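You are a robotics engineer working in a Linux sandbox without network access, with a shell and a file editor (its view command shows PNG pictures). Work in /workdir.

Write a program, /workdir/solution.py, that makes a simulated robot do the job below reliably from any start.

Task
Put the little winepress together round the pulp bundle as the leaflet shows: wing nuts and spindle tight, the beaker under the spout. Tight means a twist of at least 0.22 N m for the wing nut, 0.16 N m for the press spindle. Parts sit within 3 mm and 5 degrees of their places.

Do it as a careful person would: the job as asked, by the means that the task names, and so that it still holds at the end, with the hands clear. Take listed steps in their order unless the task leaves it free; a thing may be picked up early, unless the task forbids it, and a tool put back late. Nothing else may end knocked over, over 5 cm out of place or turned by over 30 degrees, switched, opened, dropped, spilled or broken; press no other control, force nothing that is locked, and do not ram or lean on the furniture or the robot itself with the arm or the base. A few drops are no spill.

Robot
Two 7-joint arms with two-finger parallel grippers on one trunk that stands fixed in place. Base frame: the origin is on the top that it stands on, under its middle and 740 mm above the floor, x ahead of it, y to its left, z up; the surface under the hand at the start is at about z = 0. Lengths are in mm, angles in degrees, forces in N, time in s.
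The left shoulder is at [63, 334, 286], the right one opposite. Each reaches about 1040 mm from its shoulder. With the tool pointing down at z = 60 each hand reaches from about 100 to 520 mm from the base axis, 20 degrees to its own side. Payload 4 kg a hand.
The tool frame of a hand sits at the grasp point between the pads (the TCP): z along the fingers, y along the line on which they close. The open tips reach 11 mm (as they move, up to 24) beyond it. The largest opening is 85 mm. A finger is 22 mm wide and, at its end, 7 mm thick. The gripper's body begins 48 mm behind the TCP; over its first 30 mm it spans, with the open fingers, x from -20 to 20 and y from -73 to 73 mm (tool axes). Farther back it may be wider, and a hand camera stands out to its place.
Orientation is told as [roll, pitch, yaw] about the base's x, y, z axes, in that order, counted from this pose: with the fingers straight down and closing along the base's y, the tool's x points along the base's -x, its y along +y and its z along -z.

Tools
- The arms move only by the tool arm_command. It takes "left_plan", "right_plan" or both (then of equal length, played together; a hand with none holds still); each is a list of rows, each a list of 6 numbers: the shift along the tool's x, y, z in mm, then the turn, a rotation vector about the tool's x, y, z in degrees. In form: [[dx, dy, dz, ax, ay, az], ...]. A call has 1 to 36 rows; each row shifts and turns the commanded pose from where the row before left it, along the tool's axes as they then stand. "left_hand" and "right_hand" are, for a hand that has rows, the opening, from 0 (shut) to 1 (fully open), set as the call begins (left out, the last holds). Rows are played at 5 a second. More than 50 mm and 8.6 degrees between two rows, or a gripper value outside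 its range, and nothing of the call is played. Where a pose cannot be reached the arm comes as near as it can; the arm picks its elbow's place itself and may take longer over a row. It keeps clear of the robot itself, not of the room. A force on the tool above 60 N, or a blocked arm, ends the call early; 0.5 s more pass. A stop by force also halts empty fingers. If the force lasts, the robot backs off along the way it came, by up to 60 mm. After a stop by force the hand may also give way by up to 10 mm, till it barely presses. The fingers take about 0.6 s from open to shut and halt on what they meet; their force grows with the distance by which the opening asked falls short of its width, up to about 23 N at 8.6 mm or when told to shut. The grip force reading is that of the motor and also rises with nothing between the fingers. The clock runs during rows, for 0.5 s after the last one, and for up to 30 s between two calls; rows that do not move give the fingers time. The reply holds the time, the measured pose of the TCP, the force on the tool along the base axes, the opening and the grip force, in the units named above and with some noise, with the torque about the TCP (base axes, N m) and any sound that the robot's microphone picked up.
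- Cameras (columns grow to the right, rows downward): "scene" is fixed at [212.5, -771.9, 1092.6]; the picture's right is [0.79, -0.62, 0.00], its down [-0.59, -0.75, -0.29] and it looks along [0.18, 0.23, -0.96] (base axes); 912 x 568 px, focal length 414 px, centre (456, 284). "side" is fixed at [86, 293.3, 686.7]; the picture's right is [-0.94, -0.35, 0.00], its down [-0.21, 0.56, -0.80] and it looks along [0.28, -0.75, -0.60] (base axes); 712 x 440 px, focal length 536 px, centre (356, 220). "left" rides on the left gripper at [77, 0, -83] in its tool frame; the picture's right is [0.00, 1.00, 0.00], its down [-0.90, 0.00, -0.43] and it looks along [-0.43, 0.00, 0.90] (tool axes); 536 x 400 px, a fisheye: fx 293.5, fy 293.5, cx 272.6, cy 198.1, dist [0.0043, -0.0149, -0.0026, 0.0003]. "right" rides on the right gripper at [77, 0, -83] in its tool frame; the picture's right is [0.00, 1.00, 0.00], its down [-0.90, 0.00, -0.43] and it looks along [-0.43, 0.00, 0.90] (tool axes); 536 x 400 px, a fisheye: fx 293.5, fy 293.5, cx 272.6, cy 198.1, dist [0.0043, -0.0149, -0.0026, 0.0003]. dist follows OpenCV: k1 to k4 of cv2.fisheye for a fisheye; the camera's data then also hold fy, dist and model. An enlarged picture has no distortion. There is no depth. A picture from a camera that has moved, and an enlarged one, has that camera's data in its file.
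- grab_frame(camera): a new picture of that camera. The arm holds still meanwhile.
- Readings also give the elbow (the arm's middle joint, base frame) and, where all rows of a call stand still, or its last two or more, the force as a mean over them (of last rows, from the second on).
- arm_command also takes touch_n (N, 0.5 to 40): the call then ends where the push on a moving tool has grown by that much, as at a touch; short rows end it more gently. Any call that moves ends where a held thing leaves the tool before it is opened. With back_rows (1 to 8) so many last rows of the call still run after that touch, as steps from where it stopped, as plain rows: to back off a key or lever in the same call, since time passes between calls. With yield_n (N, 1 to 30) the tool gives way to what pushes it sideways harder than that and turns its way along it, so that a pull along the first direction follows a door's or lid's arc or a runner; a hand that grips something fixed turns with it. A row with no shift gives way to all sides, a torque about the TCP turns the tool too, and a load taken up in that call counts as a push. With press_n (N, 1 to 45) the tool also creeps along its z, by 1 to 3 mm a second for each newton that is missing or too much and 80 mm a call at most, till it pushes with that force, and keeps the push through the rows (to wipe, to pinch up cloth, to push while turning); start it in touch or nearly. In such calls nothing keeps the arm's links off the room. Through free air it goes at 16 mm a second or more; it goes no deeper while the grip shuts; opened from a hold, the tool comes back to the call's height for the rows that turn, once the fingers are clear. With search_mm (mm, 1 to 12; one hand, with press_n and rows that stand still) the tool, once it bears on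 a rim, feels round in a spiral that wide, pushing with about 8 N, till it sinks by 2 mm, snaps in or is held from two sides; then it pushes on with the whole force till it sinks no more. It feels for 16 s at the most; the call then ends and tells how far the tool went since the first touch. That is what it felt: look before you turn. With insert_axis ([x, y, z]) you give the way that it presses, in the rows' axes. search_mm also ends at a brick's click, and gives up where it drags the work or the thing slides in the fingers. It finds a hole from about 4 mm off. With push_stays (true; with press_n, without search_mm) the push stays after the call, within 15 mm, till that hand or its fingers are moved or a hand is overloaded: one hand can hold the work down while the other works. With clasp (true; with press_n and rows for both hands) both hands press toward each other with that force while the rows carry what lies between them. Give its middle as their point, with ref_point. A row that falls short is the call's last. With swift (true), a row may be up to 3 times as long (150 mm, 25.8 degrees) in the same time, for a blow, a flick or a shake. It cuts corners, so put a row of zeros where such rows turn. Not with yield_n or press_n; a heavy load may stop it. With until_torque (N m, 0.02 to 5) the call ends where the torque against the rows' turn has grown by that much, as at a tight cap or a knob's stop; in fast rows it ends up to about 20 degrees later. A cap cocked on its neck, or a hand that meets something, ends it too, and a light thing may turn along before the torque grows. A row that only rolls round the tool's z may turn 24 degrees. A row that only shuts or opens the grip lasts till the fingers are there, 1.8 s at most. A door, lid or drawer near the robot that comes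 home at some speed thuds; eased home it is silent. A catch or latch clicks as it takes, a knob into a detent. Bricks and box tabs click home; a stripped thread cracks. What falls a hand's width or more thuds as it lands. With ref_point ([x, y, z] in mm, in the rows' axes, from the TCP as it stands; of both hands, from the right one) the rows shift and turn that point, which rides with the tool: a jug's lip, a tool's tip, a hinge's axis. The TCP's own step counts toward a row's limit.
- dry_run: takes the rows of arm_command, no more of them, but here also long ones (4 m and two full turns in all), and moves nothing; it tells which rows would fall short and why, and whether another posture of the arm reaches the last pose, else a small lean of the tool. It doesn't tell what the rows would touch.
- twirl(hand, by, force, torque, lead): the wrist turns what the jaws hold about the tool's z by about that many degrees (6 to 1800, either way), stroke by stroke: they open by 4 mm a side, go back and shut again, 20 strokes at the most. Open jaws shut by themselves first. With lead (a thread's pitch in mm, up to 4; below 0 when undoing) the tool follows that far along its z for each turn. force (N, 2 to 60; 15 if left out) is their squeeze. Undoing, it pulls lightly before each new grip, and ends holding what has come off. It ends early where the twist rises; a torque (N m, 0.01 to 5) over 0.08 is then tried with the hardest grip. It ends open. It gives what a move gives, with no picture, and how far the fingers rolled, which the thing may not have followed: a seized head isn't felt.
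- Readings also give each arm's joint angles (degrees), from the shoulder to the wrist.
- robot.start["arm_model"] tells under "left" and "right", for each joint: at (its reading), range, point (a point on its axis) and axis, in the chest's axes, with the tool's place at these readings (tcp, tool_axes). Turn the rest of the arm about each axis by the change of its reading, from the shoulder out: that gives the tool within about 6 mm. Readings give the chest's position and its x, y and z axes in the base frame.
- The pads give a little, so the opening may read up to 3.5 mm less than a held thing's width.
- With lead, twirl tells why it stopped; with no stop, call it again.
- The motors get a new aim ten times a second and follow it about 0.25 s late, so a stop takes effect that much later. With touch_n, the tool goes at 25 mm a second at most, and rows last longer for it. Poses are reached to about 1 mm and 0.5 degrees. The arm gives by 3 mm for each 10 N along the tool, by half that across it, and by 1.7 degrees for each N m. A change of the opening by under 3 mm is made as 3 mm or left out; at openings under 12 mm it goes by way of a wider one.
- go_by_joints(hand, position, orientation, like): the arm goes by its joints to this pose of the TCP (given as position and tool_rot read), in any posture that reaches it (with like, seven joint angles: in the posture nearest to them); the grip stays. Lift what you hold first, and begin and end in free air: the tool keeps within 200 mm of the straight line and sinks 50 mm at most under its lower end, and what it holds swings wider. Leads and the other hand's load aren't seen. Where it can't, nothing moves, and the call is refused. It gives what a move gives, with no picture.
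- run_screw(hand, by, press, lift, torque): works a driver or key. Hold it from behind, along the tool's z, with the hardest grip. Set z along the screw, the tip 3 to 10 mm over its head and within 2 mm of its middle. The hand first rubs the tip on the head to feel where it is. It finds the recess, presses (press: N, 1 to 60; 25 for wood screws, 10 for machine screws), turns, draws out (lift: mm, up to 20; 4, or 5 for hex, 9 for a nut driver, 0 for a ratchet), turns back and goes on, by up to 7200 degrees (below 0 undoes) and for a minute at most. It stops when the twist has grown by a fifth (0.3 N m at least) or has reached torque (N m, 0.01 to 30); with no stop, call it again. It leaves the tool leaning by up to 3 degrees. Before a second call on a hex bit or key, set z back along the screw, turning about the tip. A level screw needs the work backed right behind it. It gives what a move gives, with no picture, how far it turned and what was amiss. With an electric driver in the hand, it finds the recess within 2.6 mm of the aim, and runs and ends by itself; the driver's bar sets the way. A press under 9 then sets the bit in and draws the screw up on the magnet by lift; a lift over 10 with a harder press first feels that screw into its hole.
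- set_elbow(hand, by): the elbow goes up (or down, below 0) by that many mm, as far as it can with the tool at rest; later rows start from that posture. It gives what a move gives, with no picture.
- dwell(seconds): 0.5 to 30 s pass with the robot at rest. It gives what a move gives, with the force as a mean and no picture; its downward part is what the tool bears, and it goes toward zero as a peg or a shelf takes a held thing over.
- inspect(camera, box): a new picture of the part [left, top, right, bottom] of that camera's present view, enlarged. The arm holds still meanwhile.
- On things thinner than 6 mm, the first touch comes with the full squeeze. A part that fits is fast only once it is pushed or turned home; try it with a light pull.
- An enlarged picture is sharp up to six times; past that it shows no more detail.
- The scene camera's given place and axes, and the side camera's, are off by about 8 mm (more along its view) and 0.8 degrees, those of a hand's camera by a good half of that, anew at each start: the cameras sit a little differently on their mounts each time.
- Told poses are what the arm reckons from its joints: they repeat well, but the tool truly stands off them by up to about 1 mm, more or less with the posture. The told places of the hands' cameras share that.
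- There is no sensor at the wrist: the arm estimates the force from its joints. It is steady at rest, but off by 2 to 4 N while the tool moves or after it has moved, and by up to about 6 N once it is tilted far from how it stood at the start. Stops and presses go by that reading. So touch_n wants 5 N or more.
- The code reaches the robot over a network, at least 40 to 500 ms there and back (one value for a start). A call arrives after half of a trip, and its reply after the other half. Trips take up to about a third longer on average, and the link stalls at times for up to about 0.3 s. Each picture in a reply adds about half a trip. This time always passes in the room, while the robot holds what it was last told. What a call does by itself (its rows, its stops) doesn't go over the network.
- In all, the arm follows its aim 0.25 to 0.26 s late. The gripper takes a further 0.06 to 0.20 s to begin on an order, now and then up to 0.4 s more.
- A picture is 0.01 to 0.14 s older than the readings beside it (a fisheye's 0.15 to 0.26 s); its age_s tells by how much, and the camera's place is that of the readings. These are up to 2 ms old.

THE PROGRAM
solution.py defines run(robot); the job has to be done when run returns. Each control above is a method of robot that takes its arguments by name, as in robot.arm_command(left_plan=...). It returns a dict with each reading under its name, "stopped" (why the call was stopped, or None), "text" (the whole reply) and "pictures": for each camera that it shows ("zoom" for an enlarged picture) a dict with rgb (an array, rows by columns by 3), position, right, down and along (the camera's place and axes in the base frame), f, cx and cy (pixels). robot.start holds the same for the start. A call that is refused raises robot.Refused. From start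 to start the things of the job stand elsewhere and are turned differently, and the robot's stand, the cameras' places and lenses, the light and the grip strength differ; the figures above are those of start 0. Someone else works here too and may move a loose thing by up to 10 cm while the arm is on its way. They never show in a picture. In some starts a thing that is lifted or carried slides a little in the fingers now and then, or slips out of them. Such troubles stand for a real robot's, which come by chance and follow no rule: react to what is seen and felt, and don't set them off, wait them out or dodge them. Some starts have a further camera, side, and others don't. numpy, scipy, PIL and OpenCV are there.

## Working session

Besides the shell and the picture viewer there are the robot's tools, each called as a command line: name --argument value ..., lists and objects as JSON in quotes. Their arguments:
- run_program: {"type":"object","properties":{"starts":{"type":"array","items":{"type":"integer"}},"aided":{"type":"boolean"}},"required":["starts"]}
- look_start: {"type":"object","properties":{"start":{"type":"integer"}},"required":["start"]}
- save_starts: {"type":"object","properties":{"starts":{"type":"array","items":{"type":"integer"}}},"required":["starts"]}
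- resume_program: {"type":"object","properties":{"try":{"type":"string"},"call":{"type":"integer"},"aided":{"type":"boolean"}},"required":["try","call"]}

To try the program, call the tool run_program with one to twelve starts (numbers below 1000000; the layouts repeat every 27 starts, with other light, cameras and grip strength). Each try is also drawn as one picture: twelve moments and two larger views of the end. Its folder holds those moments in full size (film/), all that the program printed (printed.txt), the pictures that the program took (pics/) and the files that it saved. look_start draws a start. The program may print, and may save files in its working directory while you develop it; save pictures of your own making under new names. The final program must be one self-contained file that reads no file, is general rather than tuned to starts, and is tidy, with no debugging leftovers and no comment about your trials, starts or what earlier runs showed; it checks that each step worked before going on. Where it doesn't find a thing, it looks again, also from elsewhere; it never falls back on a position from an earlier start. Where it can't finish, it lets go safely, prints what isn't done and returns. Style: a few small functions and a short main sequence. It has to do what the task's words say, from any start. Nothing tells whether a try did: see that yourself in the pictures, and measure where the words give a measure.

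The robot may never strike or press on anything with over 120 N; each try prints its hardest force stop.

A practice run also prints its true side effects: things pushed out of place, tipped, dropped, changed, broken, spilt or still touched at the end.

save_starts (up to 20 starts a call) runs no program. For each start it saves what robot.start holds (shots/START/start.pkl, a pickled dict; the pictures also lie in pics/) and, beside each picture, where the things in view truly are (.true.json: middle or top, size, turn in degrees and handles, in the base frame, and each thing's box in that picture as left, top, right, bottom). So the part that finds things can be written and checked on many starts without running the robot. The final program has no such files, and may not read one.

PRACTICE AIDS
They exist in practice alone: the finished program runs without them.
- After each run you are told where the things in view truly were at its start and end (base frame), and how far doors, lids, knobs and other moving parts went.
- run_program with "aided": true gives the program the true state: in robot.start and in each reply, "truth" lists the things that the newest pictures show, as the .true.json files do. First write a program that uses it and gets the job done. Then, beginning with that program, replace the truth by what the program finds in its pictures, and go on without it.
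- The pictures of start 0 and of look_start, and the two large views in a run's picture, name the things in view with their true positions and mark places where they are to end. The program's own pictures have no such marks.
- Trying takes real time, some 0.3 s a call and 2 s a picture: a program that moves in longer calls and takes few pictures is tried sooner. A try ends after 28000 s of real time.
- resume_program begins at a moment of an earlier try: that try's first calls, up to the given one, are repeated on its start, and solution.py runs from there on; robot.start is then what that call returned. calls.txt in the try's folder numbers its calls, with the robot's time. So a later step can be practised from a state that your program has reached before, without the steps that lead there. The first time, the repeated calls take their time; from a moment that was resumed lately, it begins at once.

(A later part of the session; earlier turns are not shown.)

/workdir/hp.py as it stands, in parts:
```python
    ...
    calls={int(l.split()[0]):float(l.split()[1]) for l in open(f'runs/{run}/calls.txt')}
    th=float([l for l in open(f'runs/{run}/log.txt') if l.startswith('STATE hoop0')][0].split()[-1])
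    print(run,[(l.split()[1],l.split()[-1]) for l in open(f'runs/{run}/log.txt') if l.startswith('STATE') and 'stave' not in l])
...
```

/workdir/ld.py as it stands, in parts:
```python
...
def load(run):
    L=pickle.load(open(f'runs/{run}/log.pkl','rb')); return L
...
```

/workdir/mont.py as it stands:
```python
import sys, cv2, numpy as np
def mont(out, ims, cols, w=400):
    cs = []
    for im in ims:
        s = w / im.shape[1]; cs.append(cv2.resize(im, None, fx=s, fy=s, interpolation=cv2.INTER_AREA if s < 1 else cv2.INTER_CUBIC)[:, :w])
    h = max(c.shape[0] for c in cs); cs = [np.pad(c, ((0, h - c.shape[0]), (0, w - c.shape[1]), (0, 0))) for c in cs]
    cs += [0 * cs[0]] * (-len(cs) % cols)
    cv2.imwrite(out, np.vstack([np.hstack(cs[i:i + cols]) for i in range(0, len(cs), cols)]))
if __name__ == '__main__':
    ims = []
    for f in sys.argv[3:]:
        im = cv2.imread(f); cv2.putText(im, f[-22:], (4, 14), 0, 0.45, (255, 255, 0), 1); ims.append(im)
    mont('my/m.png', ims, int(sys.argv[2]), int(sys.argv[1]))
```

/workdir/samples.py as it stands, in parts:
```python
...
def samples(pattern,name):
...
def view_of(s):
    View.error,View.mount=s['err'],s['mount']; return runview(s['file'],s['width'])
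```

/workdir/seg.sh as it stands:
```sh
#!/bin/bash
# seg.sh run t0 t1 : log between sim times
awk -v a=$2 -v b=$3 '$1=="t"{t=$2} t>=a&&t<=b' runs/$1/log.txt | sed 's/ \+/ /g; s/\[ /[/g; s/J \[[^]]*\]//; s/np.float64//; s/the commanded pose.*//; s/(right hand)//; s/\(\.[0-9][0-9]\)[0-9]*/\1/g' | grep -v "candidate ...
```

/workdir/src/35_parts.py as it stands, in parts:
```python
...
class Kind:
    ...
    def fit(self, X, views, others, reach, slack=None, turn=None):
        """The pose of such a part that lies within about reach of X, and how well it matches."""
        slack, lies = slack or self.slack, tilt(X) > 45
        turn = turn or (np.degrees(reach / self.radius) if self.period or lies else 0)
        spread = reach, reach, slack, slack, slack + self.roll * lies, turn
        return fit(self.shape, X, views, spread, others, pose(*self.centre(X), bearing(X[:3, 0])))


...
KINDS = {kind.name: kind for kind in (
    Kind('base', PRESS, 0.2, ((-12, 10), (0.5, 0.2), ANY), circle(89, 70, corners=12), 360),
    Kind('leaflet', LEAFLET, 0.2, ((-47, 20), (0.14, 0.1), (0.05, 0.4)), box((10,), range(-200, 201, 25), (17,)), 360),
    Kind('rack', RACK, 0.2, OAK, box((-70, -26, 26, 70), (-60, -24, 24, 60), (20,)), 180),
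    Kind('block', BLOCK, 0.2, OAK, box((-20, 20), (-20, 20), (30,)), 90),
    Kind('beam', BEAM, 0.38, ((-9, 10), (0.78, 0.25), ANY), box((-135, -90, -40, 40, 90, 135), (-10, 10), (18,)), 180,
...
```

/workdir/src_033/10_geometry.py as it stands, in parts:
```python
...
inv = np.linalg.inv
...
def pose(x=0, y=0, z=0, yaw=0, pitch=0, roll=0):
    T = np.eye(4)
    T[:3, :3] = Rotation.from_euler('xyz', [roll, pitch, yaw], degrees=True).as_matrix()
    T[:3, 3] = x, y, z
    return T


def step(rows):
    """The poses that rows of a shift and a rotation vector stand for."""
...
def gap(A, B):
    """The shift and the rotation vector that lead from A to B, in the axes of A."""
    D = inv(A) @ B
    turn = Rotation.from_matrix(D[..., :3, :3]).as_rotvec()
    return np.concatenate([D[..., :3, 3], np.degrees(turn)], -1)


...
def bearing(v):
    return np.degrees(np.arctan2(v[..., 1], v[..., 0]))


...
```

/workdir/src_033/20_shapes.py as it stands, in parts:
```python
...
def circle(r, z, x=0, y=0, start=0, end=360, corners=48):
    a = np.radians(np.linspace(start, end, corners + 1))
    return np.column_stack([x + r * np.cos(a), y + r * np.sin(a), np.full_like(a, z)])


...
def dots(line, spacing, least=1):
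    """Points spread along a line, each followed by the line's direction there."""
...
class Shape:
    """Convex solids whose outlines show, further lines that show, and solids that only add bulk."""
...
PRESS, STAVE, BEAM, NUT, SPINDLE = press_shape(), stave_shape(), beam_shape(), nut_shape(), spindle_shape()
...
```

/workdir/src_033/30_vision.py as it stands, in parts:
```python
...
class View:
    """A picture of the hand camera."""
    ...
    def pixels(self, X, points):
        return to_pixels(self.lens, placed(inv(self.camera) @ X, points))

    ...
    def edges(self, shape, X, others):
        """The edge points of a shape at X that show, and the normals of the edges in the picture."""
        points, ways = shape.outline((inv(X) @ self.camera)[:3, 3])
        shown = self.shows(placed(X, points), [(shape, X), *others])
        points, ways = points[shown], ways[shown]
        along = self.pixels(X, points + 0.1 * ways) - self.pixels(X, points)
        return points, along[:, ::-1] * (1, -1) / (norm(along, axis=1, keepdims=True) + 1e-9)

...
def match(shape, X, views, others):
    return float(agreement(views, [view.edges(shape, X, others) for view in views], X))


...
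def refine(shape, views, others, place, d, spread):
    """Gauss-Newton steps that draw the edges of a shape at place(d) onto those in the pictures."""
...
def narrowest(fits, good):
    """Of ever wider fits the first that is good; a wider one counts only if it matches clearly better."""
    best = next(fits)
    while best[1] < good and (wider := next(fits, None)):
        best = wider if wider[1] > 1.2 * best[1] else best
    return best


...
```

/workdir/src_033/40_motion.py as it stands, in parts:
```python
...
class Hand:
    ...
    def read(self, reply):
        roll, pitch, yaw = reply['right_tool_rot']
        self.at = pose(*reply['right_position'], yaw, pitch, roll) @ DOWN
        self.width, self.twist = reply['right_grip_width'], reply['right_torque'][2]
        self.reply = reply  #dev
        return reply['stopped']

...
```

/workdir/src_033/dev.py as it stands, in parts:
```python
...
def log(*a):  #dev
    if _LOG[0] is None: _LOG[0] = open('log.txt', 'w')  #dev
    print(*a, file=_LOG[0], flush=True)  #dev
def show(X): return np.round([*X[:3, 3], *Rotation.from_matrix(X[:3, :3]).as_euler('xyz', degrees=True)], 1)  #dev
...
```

```bash
cd /workdir && for d in runs/033_*; do echo -n "${d: -2} $(stat -c %y $d/calls.txt | cut -c12-16) | "; done; echo; ./seg.sh 030_start52 150 420 150 | grep -v "^ t " | head -30; ./seg.sh 026_start44 615 900 150 | grep -v "^ t " | head -20
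```

```text
67 00:00 | 68 00:00 | 69 00:00 | 70 00:00 | 71 00:00 | 72 00:00 | 73 00:00 | 86 00:00 | 88 00:00 | 89 00:00 | 92 00:00 | 93 00:00 | 

hold stave 0.58 moved [-0.6 -0.9 0.3 -0.5 -0.5 -0.6] fit027
TROUBLE stopped in row 12 : the held thing left the tool; 
SEARCH stave
found stave [425.2 -126.1 3.3 90.1 -0.5 -60.4]
grip stave stop 0.71 [416.5 -131. 23. 0. -0. -150.4] 34
locate stave 0.2 [433. -124.3 3.4 89.9 -0.4 -62.4] moved [2.3 -0. -7.7 -0.2 -1.9 -0.1] fit028
SEARCH stave
found stave [425.7 -125.7 1.7 90.9 -0.6 -61.5]
grip stave stop 1.71 [416.9 -130.5 21.2 -0. -0. -151.5] 34
locate stave 0.2 [427.5 -127.5 1.3 92.2 0.2 -61.8] moved [2.5 -0.4 -0.7 1.3 -0.3 -0.8] fit029
SEARCH stave
found stave [425.2 -125.8 2.9 89.9 -0.7 -60.1]
grip stave stop 1.89 [387.5 -147.5 24.8 0. -15. -150.1] 34
locate stave 0.22 [429.6 -124.8 5.2 93. 0.1 -61.6] moved [1.3 2.3 -4.3 3.1 -1.5 -0.7] fit030
SEARCH stave
found stave [424.6 -128. 3.2 90.2 -0.5 -61.4]
grip stave stop 2.71 [415.9 -132.8 22.9 0. -0. -151.4] 34
locate stave 0.26 [415.1 -132.7 10.2 104.8 -1.2 -60.6] moved [-0.4 7. 10.6 14.6 0.9 0.7] fit031
SEARCH stave
found stave [425.8 -125.9 2.6 89.7 -0.5 -59.9]
grip stave stop 2.89 [388.2 -147.7 24.5 0. -15. -149.9] 34
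locate stave 0.2 [429.1 -125. 3.3 92.1 0.3 -61.7] moved [0.9 0.8 -3.3 2.3 -1.8 -0.8] fit032
SEARCH stave
found stave [424.6 -126.8 2.3 89.9 -0.4 -60.1]
grip stave stop 3.71 [416. -131.7 22. 0. -0. -150.1] 34
locate stave 0.22 [431.9 -125.2 1.3 89.6 -1.1 -62.3] moved [2.2 -1. -7. -0.3 -2.2 0.7] fit033
SEARCH stave
found stave [425.2 -124.8 2.9 90.9 -0.5 -61. ]
grip stave stop 3.91 [387.2 -146. 23.9 0. -15. -151. ] 34

TROUBLE stopped in row 6 : the held thing left the tool; 
grip nut direct 0.0 [573.3 -693.2 234. 0. 0. 124.5] 18.8
locate nut 0.05 [575.8 -676.5 208.4 -0.4 0. 132.1] moved [12.4 -11.5 1.1 -0.1 -0.2 7.6] fit084
SEARCH nut
found nut [492.4 -754.3 7.3 91. -6.5 -49.4]
grip nut stop 3.06 [477.5 -767. 23.5 -0. -35. 40.6] 46
locate nut 0.39 [494.5 -752.4 9.9 89.9 -16.6 -48.9] moved [0.2 2.6 -2.8 -1. 0.6 10.2] fit085
grip nut stop 2.46 [479.7 -765.3 26.5 0. -35. 41.1] 46
hold nut 0.47 moved [1.4 0.1 -1.6 0.1 -0.9 0.5] fit086
put short by [1.9 0.4 -1.2 -0.2 -0.1 -0.1] 2.2
grip nut direct 0.4 [598.1 -711.1 26.7 0. -0. -180. ] 18.8
locate nut 0.5 [596.8 -711.3 2.2 -0.2 -1. 3.2] moved [-1.2 -0.2 2.2 -0.2 -1. 3.2] fit087
grip nut direct 0.01 [596.7 -711.3 28.9 0. 0. -176.8] 18.8
hold nut 0.43 moved [0.9 -0.4 -0.1 0.1 0.2 0.3] fit088
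press 0.4 moved [4.3 -0.3 0. -0. 0. 0.3] fit089
put short by [-0.7 -0.3 -5.8 0.3 -0.1 0.1] 5.8
FEEL stopped in row 1 : it sank and bears again, or is held from two sides; 
put short by [1.2 -0.8 1.2 -0.3 0.5 0.1] -1.2
locate nut 0.22 [376.5 -328.2 197. 0.5 -2.7 38.2] moved [-0.8 2.1 -0.6 0.5 -2.7 -2.7] fit090
```

```bash
cd /workdir && python3 mont.py 450 3 runs/030_start52/fit0{28,30,31}.jpg; for d in runs/033_*; do echo -n "${d: -2} $(ls -l --time-style=full-iso $d | awk '{print $7}' | sort | tail -1 | cut -c1-5) | "; done
```

```text
(no output)
```

View /workdir/my/m.png

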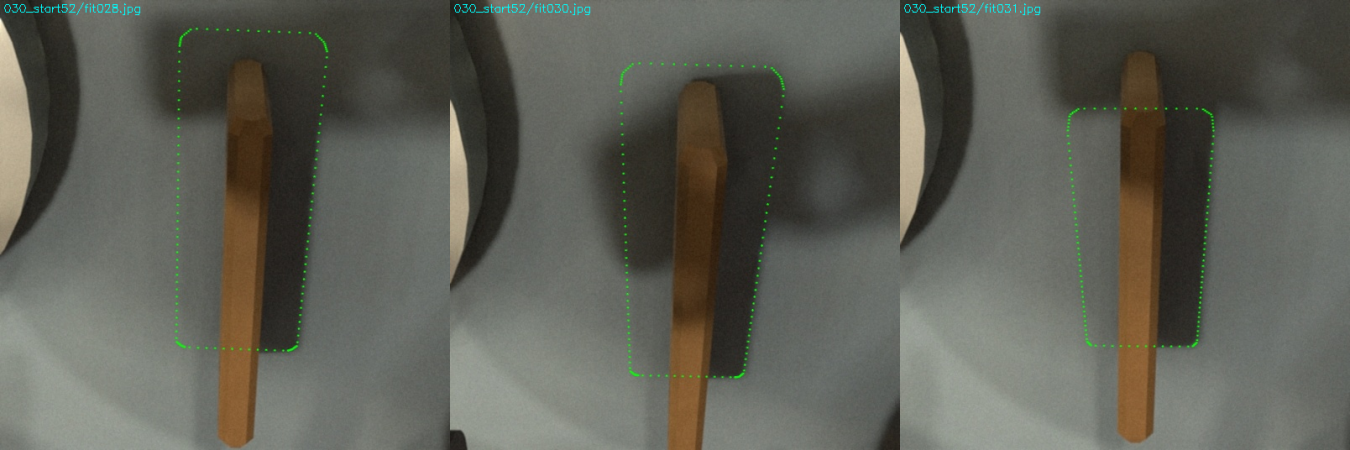

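```bash
cd /workdir && cat samples.py | head -40; cat fitlab.py | head -30; python3 - <<'EOF'
import glob,re,numpy as np
q=[];h=[];p=[]
for d in sorted(glob.glob('/workdir/runs/03[013]_*')):
    L=open(d+'/log.txt').read().split('\n'); part=None
    for i,l in enumerate(L):
        if l.startswith('grip '): part=l.split()[1]
        if l.startswith('offset stave'): q.append(float([m for m in L[i-6:i] if m.startswith('locate')][-1].split()[2]))
        if l.startswith('hold stave'): h.append(float(l.split()[2]))
        if l.startswith('put short') and part=='stave': p.append(float(l.split()[-1]))
print('seated',len(q),np.sort(q)[:20],np.median(q)); print('hold',np.sort(h)[:20],np.median(h)); print('put',np.sort(p)[-25:],np.sort(p)[:5])
EOF
```

```text
# samples(runs, name) -> list of dict(run,t,mode,view,prior,X,q)
exec(open('dv.py').read())
import re
_LOG[0]=open('/dev/null','w')
def nums(s): return [float(x) for x in re.findall(r'-?\d+\.?\d*',s)]
def unshow(v): return pose(v[0],v[1],v[2],v[5],v[4],v[3])
def samples(pattern,name):
    out=[]
    for d in sorted(glob.glob('runs/'+pattern)):
        if not os.path.exists(d+'/state_survey.pkl'): continue
        st=pickle.load(open(d+'/state_survey.pkl','rb'))
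        calls=[(int(l.split()[0]),float(l.split()[1])) for l in open(d+'/calls.txt') if 'inspect' in l or 'grab_frame' in l]
        X=hold=None; files=sorted([f for f in glob.glob(d+'/pics/*.png') if '/000_' not in f],key=lambda f:int(f.split('/')[-1].split('_')[0]))
        for l in open(d+'/log.txt'):
            w=l.split()
            if w[:1]==['t']:
                t=float(w[1]); at=unshow(nums(l[l.index('[',l.rindex('}') if '}' in l else 0):].split(']')[0]))@DOWN; width=float(l.split(' w ')[1].split()[0])
                if "'right_hand': 0.0" in l and X is not None: hold=inv(at)@X
            if w[:2] in (['locate',name],['hold',name]):
                n=next(i for i,c in enumerate(calls) if c[1]>t); f=files[n:n+1]
                if not f: continue
                mv=nums(l.split('moved')[1])
                if w[0]=='locate': X=unshow(nums(l.split('[')[1].split(']')[0])); prior=X@inv(step(mv))
                else:
                    if hold is None: continue
                    piv=at@pose(z=15); prior=at@hold; X=piv@step(mv)@inv(piv)@prior; hold=inv(at)@X
                out.append(dict(run=d[5:],t=t,mode=w[0],file=f[0],width=width,prior=prior,X=X,q=float(w[2]),err=st[1],mount=st[2],at=at))
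    return out
def view_of(s):
    View.error,View.mount=s['err'],s['mount']; return runview(s['file'],s['width'])
exec(open('samples.py').read())
import sys
S=pickle.load(open('my/sp.pkl','rb'))
def variant(tip,thread):
    bar = np.vstack([box((-x, x), (-y, y), (60.5 - z, 60.5 + z)) for x, y, z in ((27.6, 3.6, 4.6), (24.2, 6.6, 4.8), (23.5, 3.8, 8), (26.5, 5.6, 6.9))])
    pilot = np.vstack([rod(2.7, 0, 1), rod(5.2, 3.7, 21)]); th=rod(6.7, 21, 49.5)
    sh=Shape([bar,pilot,rod(10.9, 49.5, 67.5)]+[th]*thread,bulk=[th]*(1-thread),spacing=1.5)
    sh.creases=np.vstack([sh.creases]+[sh.creases[sh.creases[:,2]<4]]*tip); return sh
def pipeline(kind,s,v,good):
    if s['mode']=='locate':
        return narrowest((kind.fit(s['prior'],[v],(),*d) for d in [(3,None),(9,2),(4,10)]),good)
    piv=v.tool@pose(z=15)
    return narrowest((fit(kind.shape,s['prior'],[v],(sl,.7,sl,sk,sw,sk),(),piv) for sl,sw,sk in ((1.3, 1, 0.8), (3, 4, 1), (6, 8, 1), (5, 18, 9))),good)
def crop(v,shape,X,txt,n=390):
    uv=v.pixels(X,shape.skin); c=(uv.min(0)+uv.max(0))/2; h=np.ptp(uv,axis=0).max()/2+25; k=n/2/h
    M=np.array([[k,0,n/2-k*c[0]],[0,k,n/2-k*c[1]]]); im=cv2.warpAffine(v.lens['rgb'][:,:,::-1].copy(),M,(n,n),flags=cv2.INTER_CUBIC)
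    for u in v.pixels(X,v.edges(shape,X,())[0]): cv2.circle(im,tuple(int(x) for x in M@[*u,1]),1,(0,255,0),-1)
    cv2.putText(im,txt,(3,18),0,0.55,(0,255,255),2); return im
seated 218 [0.34 0.38 0.39 0.39 0.39 0.4  0.4  0.41 0.41 0.41 0.41 0.41 0.41 0.42
 0.42 0.42 0.42 0.42 0.42 0.42] 0.49
hold [0.39 0.4  0.41 0.41 0.42 0.42 0.43 0.43 0.43 0.43 0.44 0.44 0.44 0.44
 0.44 0.44 0.44 0.44 0.45 0.45] 0.52
put [ 1.2  1.2  1.6  1.7  1.9  2.6  3.1  3.3  3.3  3.4  4.5  5.9  8.5 11.7
 13.8 14.1 15.  15.  15.3 15.8 16.5 20.  23.8 24.1 25.9] [-3.2 -3.2 -2.5 -2.3 -1.7]
```

```bash
cd /workdir && cat > t12.py <<'EOF'
exec(open('samples.py').read())
S=[s for s in samples('03[013]_*','stave') if s['mode']=='hold']
# attach the following put result
import collections
by=collections.defaultdict(list)
for s in S: by[s['run']].append(s)
for run,ss in by.items():
    L=open(f'runs/{run}/log.txt').read().split('\n'); idx=[i for i,l in enumerate(L) if l.startswith('hold stave')]
    if len(idx)!=len(ss): print('mismatch',run,len(idx),len(ss)); continue
    for s,i in zip(ss,idx):
        nxt=next((l for l in L[i+1:i+12] if l.startswith(('put short','hold'))),'')
        s['put']=float(nxt.split()[-1]) if nxt.startswith('put') else None
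pickle.dump(S,open('my/st.pkl','wb'))
bad=[s for s in S if s.get('put') and s['put']>3]
for s in bad: print(s['run'],s['t'],s['put'],s['q'],s['width'],show(inv(s['at'])@s['X']))
print(len([s for s in S if s.get('put') is not None]))
def crop(v,shape,X,txt,n=390,extra=()):
    uv=v.pixels(X,shape.skin); c=(uv.min(0)+uv.max(0))/2; h=np.ptp(uv,axis=0).max()/2+25; k=n/2/h
    M=np.array([[k,0,n/4-k*c[0]],[0,k,n/2-k*c[1]]]); im=cv2.warpAffine(v.lens['rgb'][:,:,::-1].copy(),M,(n//2,n),flags=cv2.INTER_CUBIC)
    im=(255*(im/255.)**0.7).astype(np.uint8)
    for u in v.pixels(X,v.edges(shape,X,())[0]): cv2.circle(im,tuple(int(x) for x in M@[*u,1]),1,(0,255,0),-1)
    for u in v.pixels(X,np.array(extra)): cv2.circle(im,tuple(int(x) for x in M@[*u,1]),1,(0,0,255),-1)
    cv2.putText(im,txt,(3,18),0,0.45,(0,255,255),1); return im
ex=[(s*x,y,z) for s in (1,-1) for x,z in ((17,91.5),(14.5,94)) for y in (-2.5,2.5)]
good=[s for s in S if s.get('put') is not None and abs(s['put'])<1][::60]
mont('my/m.png',[crop(view_of(s),STAVE,s['X'],f"{s['run'][-2:]} {s['t']} {s['put']}",600,ex) for s in [b for b in bad if b['put']>8]+good][:15],5,300)
EOF
python3 t12.py
```

```text
030_start54 392.4 3.3 0.46 8.9 [  21.1   -0.4   97.5 -179.8   14.3   -0.1]
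030_start54 430.2 15.0 0.46 8.9 [  -1.3   -0.5   97.5  179.8    0.4 -179.8]
030_start55 517.4 15.3 0.52 8.7 [  -1.8   -0.    99.  -179.9   -0.4    0.3]
030_start57 433.2 13.8 0.52 8.8 [  32.6   -1.1   94.1 -179.6   20.4    2. ]
030_start58 319.7 15.8 0.51 8.8 [ 16.3   0.9  97.4 179.5  10.4  -1.6]
031_start61 328.4 3.4 0.47 8.7 [  15.    -0.4   98.5 -179.9    9.9   -0.2]
031_start61 396.3 5.9 0.41 8.7 [  9.1  -0.4 101.5 179.9  -5.6 179.8]
031_start64 161.7 25.9 0.39 8.7 [ 43.8   0.1  87.9 179.9  29.2  -0.2]
031_start64 188.1 23.8 0.4 9.3 [ 43.3   1.3  88.9 178.9  28.6  -0.5]
031_start64 528.2 3.1 0.44 8.7 [   6.4   -0.4   99.2 -179.8    4.4    0.9]
031_start66 404.9 4.5 0.45 8.9 [   8.    -0.2   98.7 -179.8    5.3   -0.3]
033_start69 445.6 20.0 0.49 8.7 [  -1.     0.2   98.2 -179.8    0.4  179.8]
033_start69 490.1 11.7 0.43 8.7 [  6.1  -0.7  99.6 179.5  -2.6 179.8]
033_start72 195.5 3.3 0.51 8.7 [  53.1   -0.6   86.4 -179.4   34.3    0.8]
033_start93 279.8 15.0 0.52 8.6 [  14.4   -0.5   97.5 -179.8    9.5    1.2]
220
```

View /workdir/my/m.png

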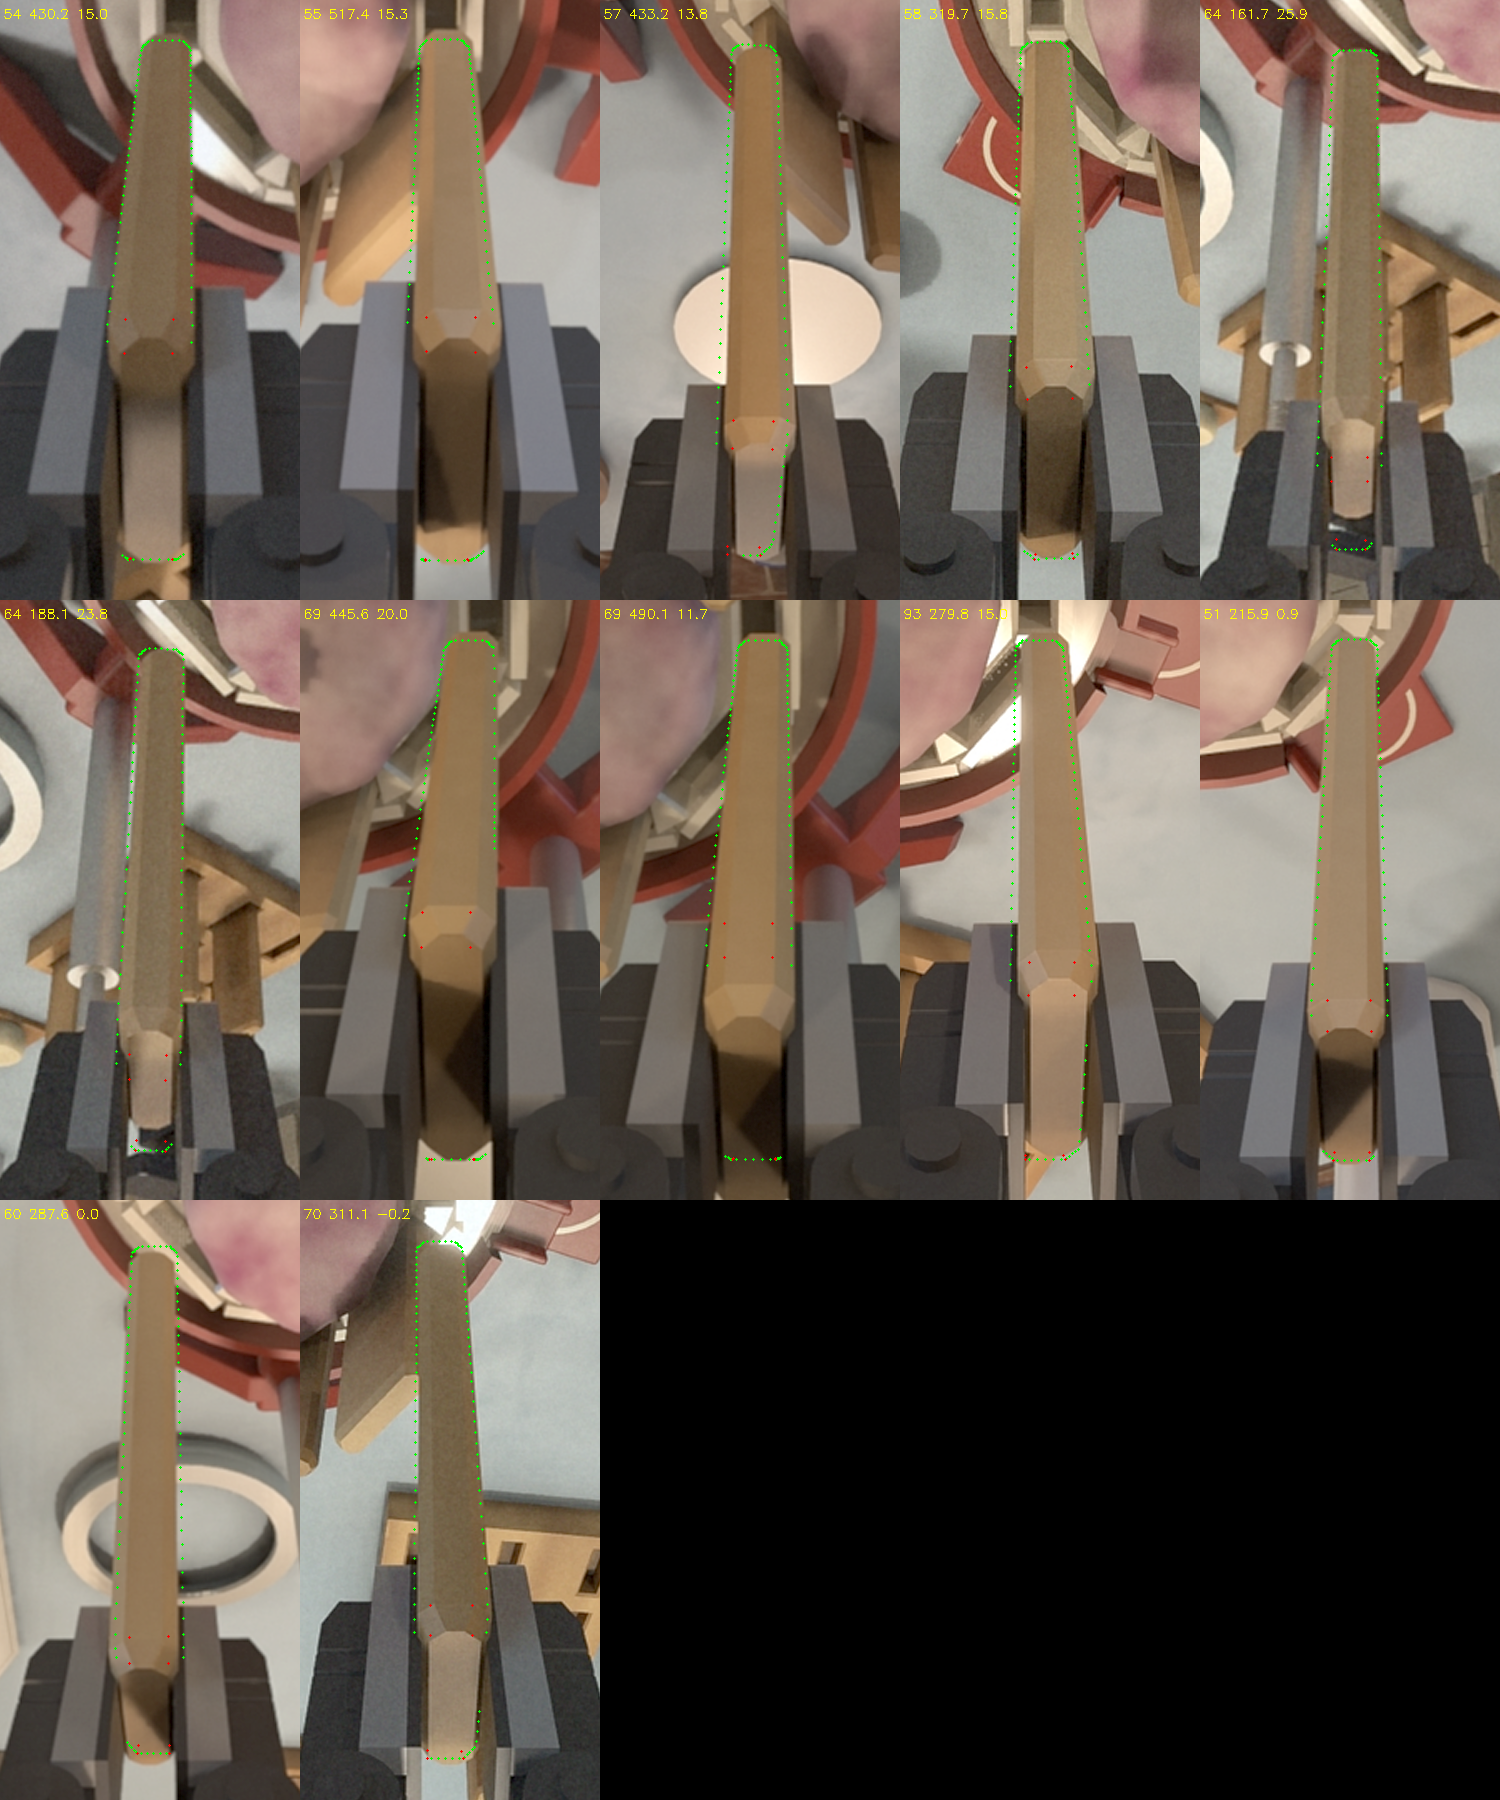

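```bash
cd /workdir && cat > t13.py <<'EOF'
exec(open('samples.py').read())
S=pickle.load(open('my/st.pkl','rb'))
good=[s for s in S if s.get('put') is not None and abs(s['put'])<1][::9]
loc=[s for s in samples('033_*','stave') if s['mode']=='locate' and s['prior'][2,3]<10][::12]
V=[(s,view_of(s)) for s in good+loc]; print(len(good),len(loc))
def octagon(x,y,c,z): return np.array([(x,y-c,z),(x-c,y,z),(c-x,y,z),(-x,y-c,z),(-x,c-y,z),(c-x,-y,z),(x-c,-y,z),(x,c-y,z),(x,y-c,z)])
def shape(c,ix,iy,h,c2,X=17,Y=4.5,L=94):
    top=octagon(X-ix,Y-iy,c2,L); ring=octagon(X,Y,c,L-h)
    solid=np.vstack([top[1:],ring[1:],octagon(X,Y,c,h)[1:],octagon(X-ix,Y-iy,c2,0)[1:]])
    sh=Shape([solid],spacing=2.5,least=4)
    ends=[top[[6,7,0,1]],top[2:6],ring[[7,0]],ring[3:5]]
    sh.marks=np.vstack([dots(l,0.5) for l in ends]); return sh
def score(p):
    sh=shape(*p); q=[]
    for s,v in V:
        View.error,View.mount=s['err'],s['mount']
        piv=v.tool@pose(z=15) if s['mode']=='hold' else s['X']@pose(z=47)
        place=lambda d: piv@step(d)@inv(piv)@s['X']
        d=refine(sh,[v],(),place,np.zeros(6),np.array([1.,.7,1,.8,1,.8])); d=refine(sh,[v],(),place,d,np.array([1.,.7,1,.8,1,.8]))
        q.append(match(sh,place(d),[v],()))
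    return np.mean(q)
if __name__=='__main__':
  p=np.array([2.1,1.8,1.4,2.1,1.9,17,4.5,94]); best=score(p); print(best)
  for it,st in enumerate((0.4,0.3,0.2)):
    for i in range(8):
        for sg in (1,-1):
            while True:
                q=p.copy(); q[i]+=sg*st; sc=score(q)
                if sc>best+1e-4: p,best=q,sc
                else: break
    print(p.round(2).tolist(),best,flush=True)
EOF
time python3 t13.py
```

```text
20 16
0.36560297826758237
[2.9, 1.8, 1.4, 2.1, 1.9, 17.4, 4.5, 94.0] 0.3971894590743797
[3.5, 2.1, 1.4, 2.1, 1.9, 17.4, 4.5, 94.3] 0.4060905017904349
[3.5, 2.1, 1.4, 2.1, 1.9, 17.4, 4.5, 94.3] 0.4060905017904349
real	0m33.639s
user	0m31.807s
sys	0m0.464s
```

```bash
cd /workdir && cat > t14.py <<'EOF'
exec(open('t13.py').read().split("if __name__")[0])
def crop(v,shape,X,txt,n=600):
    uv=v.pixels(X,shape.skin); c=(uv.min(0)+uv.max(0))/2; h=np.ptp(uv,axis=0).max()/2+25; k=n/2/h
    M=np.array([[k,0,n/4-k*c[0]],[0,k,n/2-k*c[1]]]); im=cv2.warpAffine(v.lens['rgb'][:,:,::-1].copy(),M,(n//2,n),flags=cv2.INTER_CUBIC)
    im=(255*(im/255.)**0.7).astype(np.uint8)
    for u in v.pixels(X,v.edges(shape,X,())[0]): cv2.circle(im,tuple(int(round(x*16)) for x in M@[*u,1]),12,(0,255,0),-1,cv2.LINE_AA,4)
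    cv2.putText(im,txt,(3,18),0,0.45,(0,255,255),1); return im
def hold(sh,s,v,good):
    piv=v.tool@pose(z=15)
    return narrowest((fit(sh,s['prior'],[v],(sl,.7,sl,sk,sw,sk),(),piv) for sl,sw,sk in ((1.3, 1, 0.8), (3, 4, 1), (6, 8, 1), (5, 18, 9))),good)
if __name__=='__main__':
  sh=shape(3.0,2.1,1.4,2.1,1.9,17.2,4.5,94.2); ims=[]
  for s in [b for b in S if (b.get('put') or 0)>8]+good[:6]:
    v=view_of(s); X,q=hold(sh,s,v,.45); d=(inv(s['X'])@X)
    print(s['run'],s['t'],s['put'],round(q,2),'bottom moved',d[:3,3],'swing',gap(s['X'],X)[4].round(1))
    ims.append(crop(v,sh,X,f"{s['run'][-2:]} {s['t']} {s['put']} {q:.2f}"))
  mont('my/m.png',ims,5,300)
EOF
time python3 t14.py
```

```text
20 16
030_start54 430.2 15.0 0.5 bottom moved [-1.7 -0.1  1.8] swing -0.6
030_start55 517.4 15.3 0.59 bottom moved [ 2.5 -0.6  1.8] swing -0.0
030_start57 433.2 13.8 0.45 bottom moved [-0.5 -1.2  0.7] swing 1.3
030_start58 319.7 15.8 0.52 bottom moved [ 0.6 -0.2  0.2] swing 0.6
031_start64 161.7 25.9 0.48 bottom moved [-5.5 -0.3 -5.5] swing 5.8
031_start64 188.1 23.8 0.42 bottom moved [-4.2 -0.4 -3.7] swing 5.1
033_start69 445.6 20.0 0.52 bottom moved [-1.9  0.6  0.9] swing 0.1
033_start69 490.1 11.7 0.55 bottom moved [-4.1  0.6  7. ] swing 3.4
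033_start93 279.8 15.0 0.5 bottom moved [ 2.2 -1.2  0.4] swing 0.1
030_start51 215.9 0.9 0.51 bottom moved [1.1 0.5 0.5] swing -0.0
030_start53 498.7 0.1 0.47 bottom moved [-0.7  0.4  1.2] swing -0.5
030_start55 226.1 -0.4 0.57 bottom moved [ 2.4 -0.4  0.3] swing 0.1
030_start56 257.9 -0.3 0.53 bottom moved [ 0.6 -0.2  0.5] swing 0.2
030_start57 230.4 0.4 0.49 bottom moved [ 0.6 -0.8  1. ] swing 0.2
030_start58 287.1 -0.3 0.21 bottom moved [ -4.5  -0.1 -13.2] swing 4.5
real	0m5.003s
user	0m4.824s
sys	0m0.320s
```

View /workdir/my/m.png

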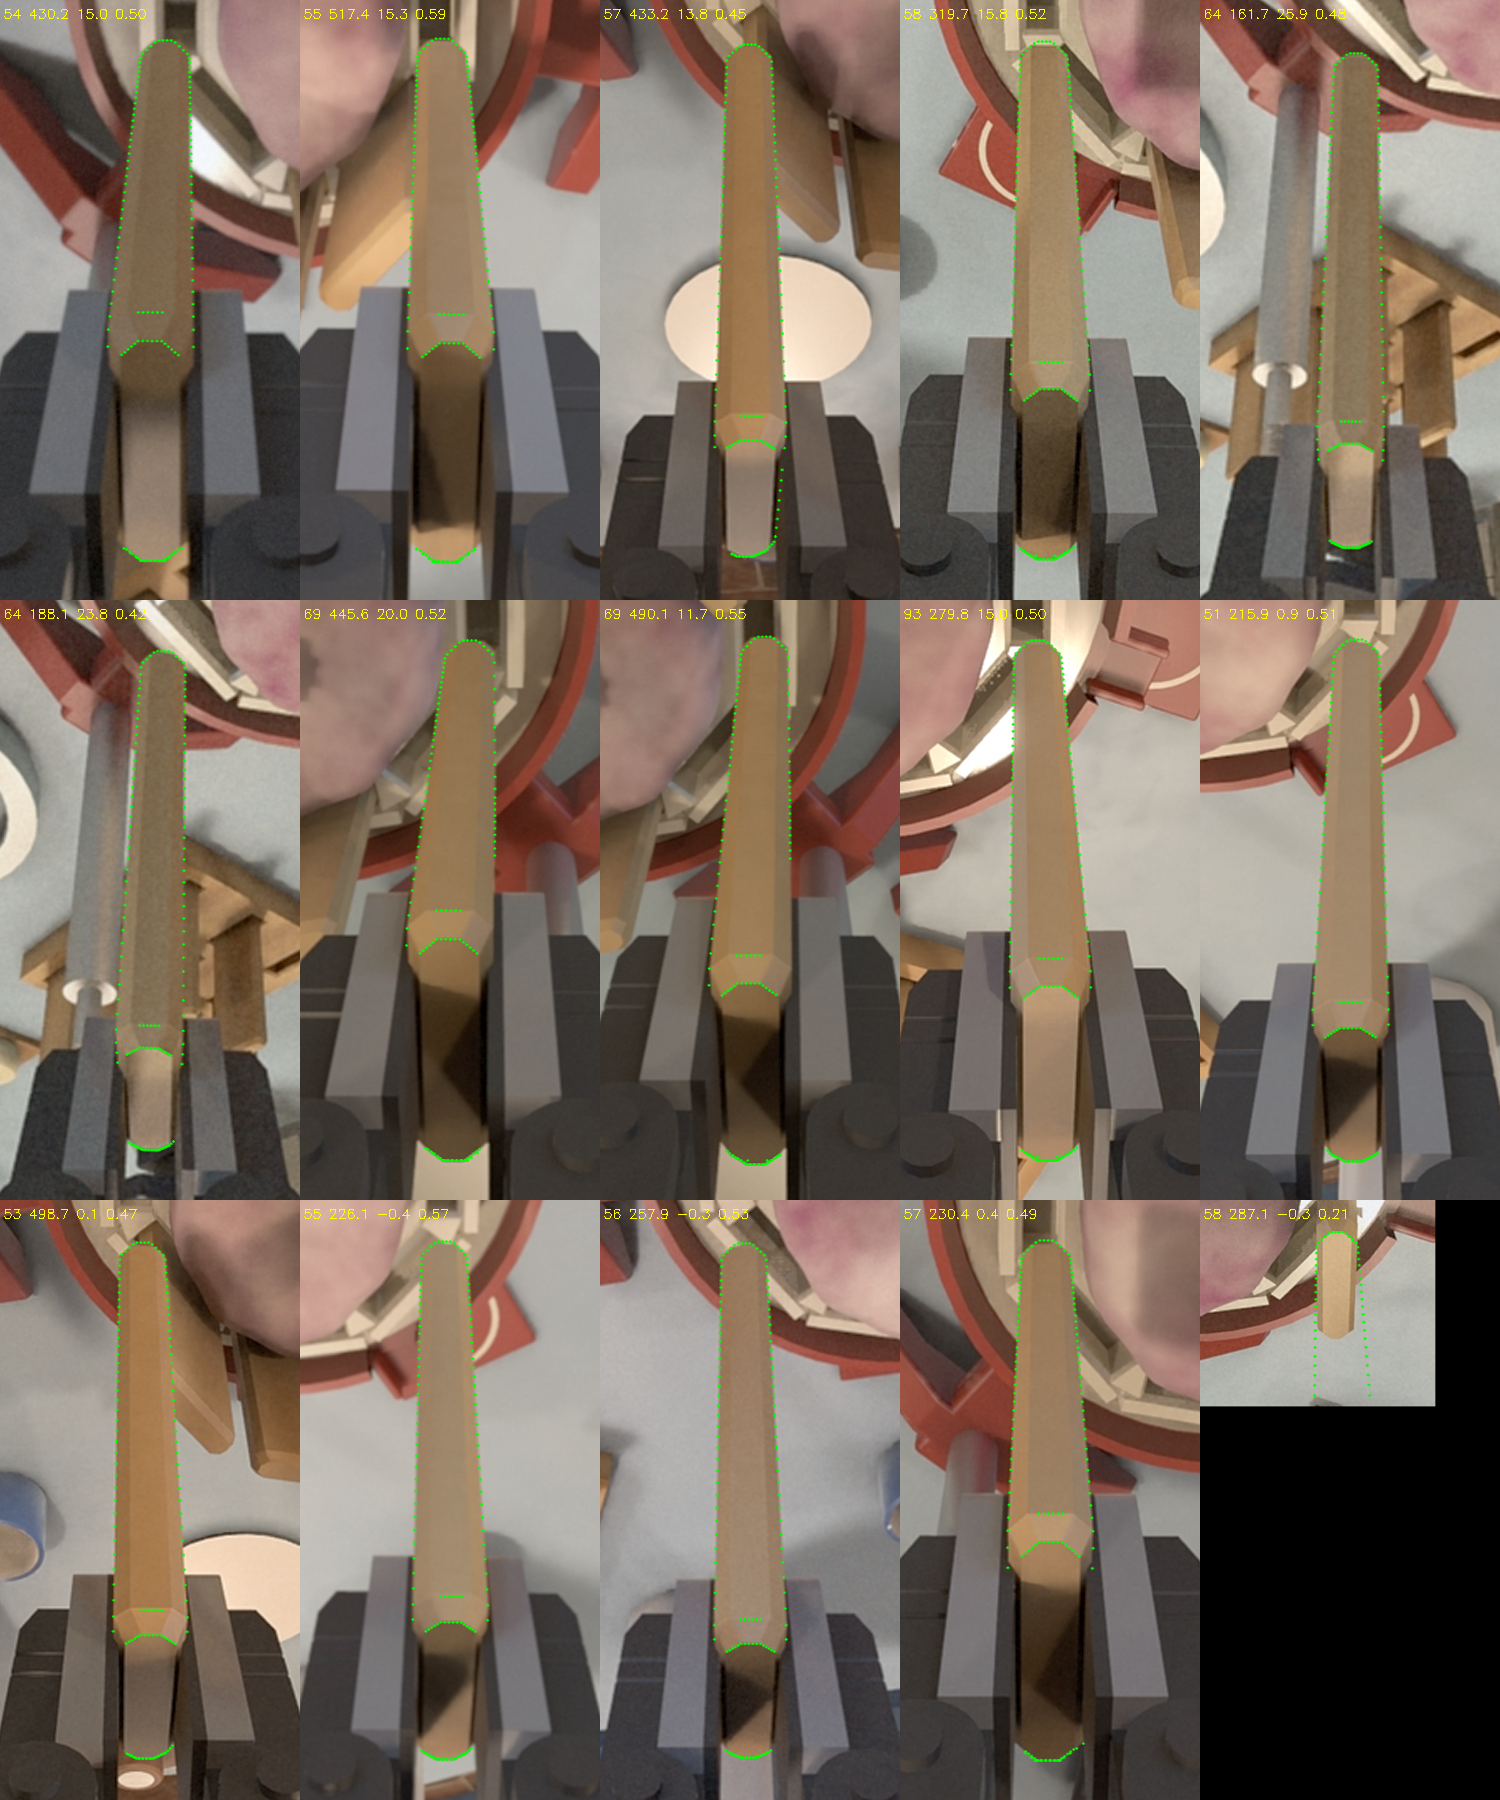

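```bash
cd /workdir && cat > t15.py <<'EOF'
exec(open('samples.py').read())
A=samples('033_*','stave')+samples('031_start6[036]','stave')
pairs=[(a,b) for a,b in zip(A,A[1:]) if a['mode']=='locate' and b['mode']=='hold' and a['run']==b['run'] and b['t']-a['t']<14 and a['prior'][2,3]<10][::3]
print(len(pairs))
def octagon(x,y,c,z): return np.array([(x,y-c,z),(x-c,y,z),(c-x,y,z),(-x,y-c,z),(-x,c-y,z),(c-x,-y,z),(x-c,-y,z),(x,c-y,z),(x,y-c,z)])
def shape(c,ix,iy,h,c2,X=17,Y=4.5,L=94):
    top=octagon(X-ix,Y-iy,c2,L); ring=octagon(X,Y,c,L-h)
    solid=np.vstack([top[1:],ring[1:],octagon(X,Y,c,h)[1:],octagon(X-ix,Y-iy,c2,0)[1:]])
    sh=Shape([solid],spacing=2.5,least=4)
    sh.marks=np.vstack([dots(l,0.5) for l in (top[[6,7,0,1]],top[2:6])]); return sh
V={s['file']:view_of(s) for p in pairs for s in p}
def test(sh):
    k=KINDS['stave']; k.shape=sh; R=[]
    for a,b in pairs:
        View.error,View.mount=a['err'],a['mount']
        X,q=k.fit(a['X'],[V[a['file']]],(),1.5); prior=b['prior']@inv(a['X'])@X; v=V[b['file']]
        Y,q2=fit(sh,prior,[v],(1.3,.7,1.3,.8,1,.8),(),v.tool@pose(z=15)); side=np.sign((inv(Y)@v.camera)[0,3]); d=gap(prior,Y)
        R.append([side*d[0],d[2],side*d[4],X[2,3],side*gap(pose(*X[:3,3],bearing(X[:3,0])),X)[4],q,q2])
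    R=np.array(R); print('x z swing | z0 tilt0 q q2',np.median(R,0).round(2).tolist(),(1.48*np.median(abs(R-np.median(R,0)),0)).round(2).tolist(),R[:,5:].min(0).round(2).tolist(),flush=True)
test(STAVE)
for p in ((2.2,2,1.4,2.1,1.9,17,4.5,94),(2.2,2.1,1.4,2.1,1.9,17.4,4.5,94.3),(2.2,2,1.4,2.1,1.9,17.4,4.5,94),(2.2,2,1.4,2.1,1.9,17,4.5,95),(2.2,2.2,1.4,2.2,1.9,17.5,4.5,95)):
    print(p,end=' '); test(shape(*p))
EOF
time python3 t15.py
```

```text
40
x z swing | z0 tilt0 q q2 [-0.38, 0.19, 0.03, 4.56, 0.09, 0.4, 0.55] [1.57, 0.51, 0.88, 0.5, 1.16, 0.08, 0.06] [0.17, 0.0]
(2.2, 2, 1.4, 2.1, 1.9, 17, 4.5, 94) x z swing | z0 tilt0 q q2 [0.39, 0.12, 0.0, 5.65, 0.55, 0.4, 0.57] [1.15, 0.92, 0.81, 0.97, 1.12, 0.05, 0.05] [0.16, 0.0]
(2.2, 2.1, 1.4, 2.1, 1.9, 17.4, 4.5, 94.3) x z swing | z0 tilt0 q q2 [-0.11, -0.65, -0.08, 5.38, 0.6, 0.42, 0.57] [0.64, 0.54, 0.26, 0.7, 0.37, 0.06, 0.04] [0.16, 0.0]
(2.2, 2, 1.4, 2.1, 1.9, 17.4, 4.5, 94) x z swing | z0 tilt0 q q2 [-0.15, -0.34, -0.02, 5.15, 0.32, 0.42, 0.58] [0.64, 0.55, 0.28, 0.68, 0.36, 0.05, 0.04] [0.14, 0.0]
(2.2, 2, 1.4, 2.1, 1.9, 17, 4.5, 95) x z swing | z0 tilt0 q q2 [0.0, -0.69, -0.21, 5.18, 0.99, 0.42, 0.57] [0.77, 0.95, 0.38, 0.86, 0.62, 0.06, 0.04] [0.17, 0.0]
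(2.2, 2.2, 1.4, 2.2, 1.9, 17.5, 4.5, 95) x z swing | z0 tilt0 q q2 [-0.58, -0.96, 0.0, 4.9, 0.5, 0.42, 0.57] [0.89, 0.66, 0.3, 0.74, 0.54, 0.06, 0.04] [0.11, 0.0]
real	0m36.319s
user	0m33.863s
sys	0m1.775s
```

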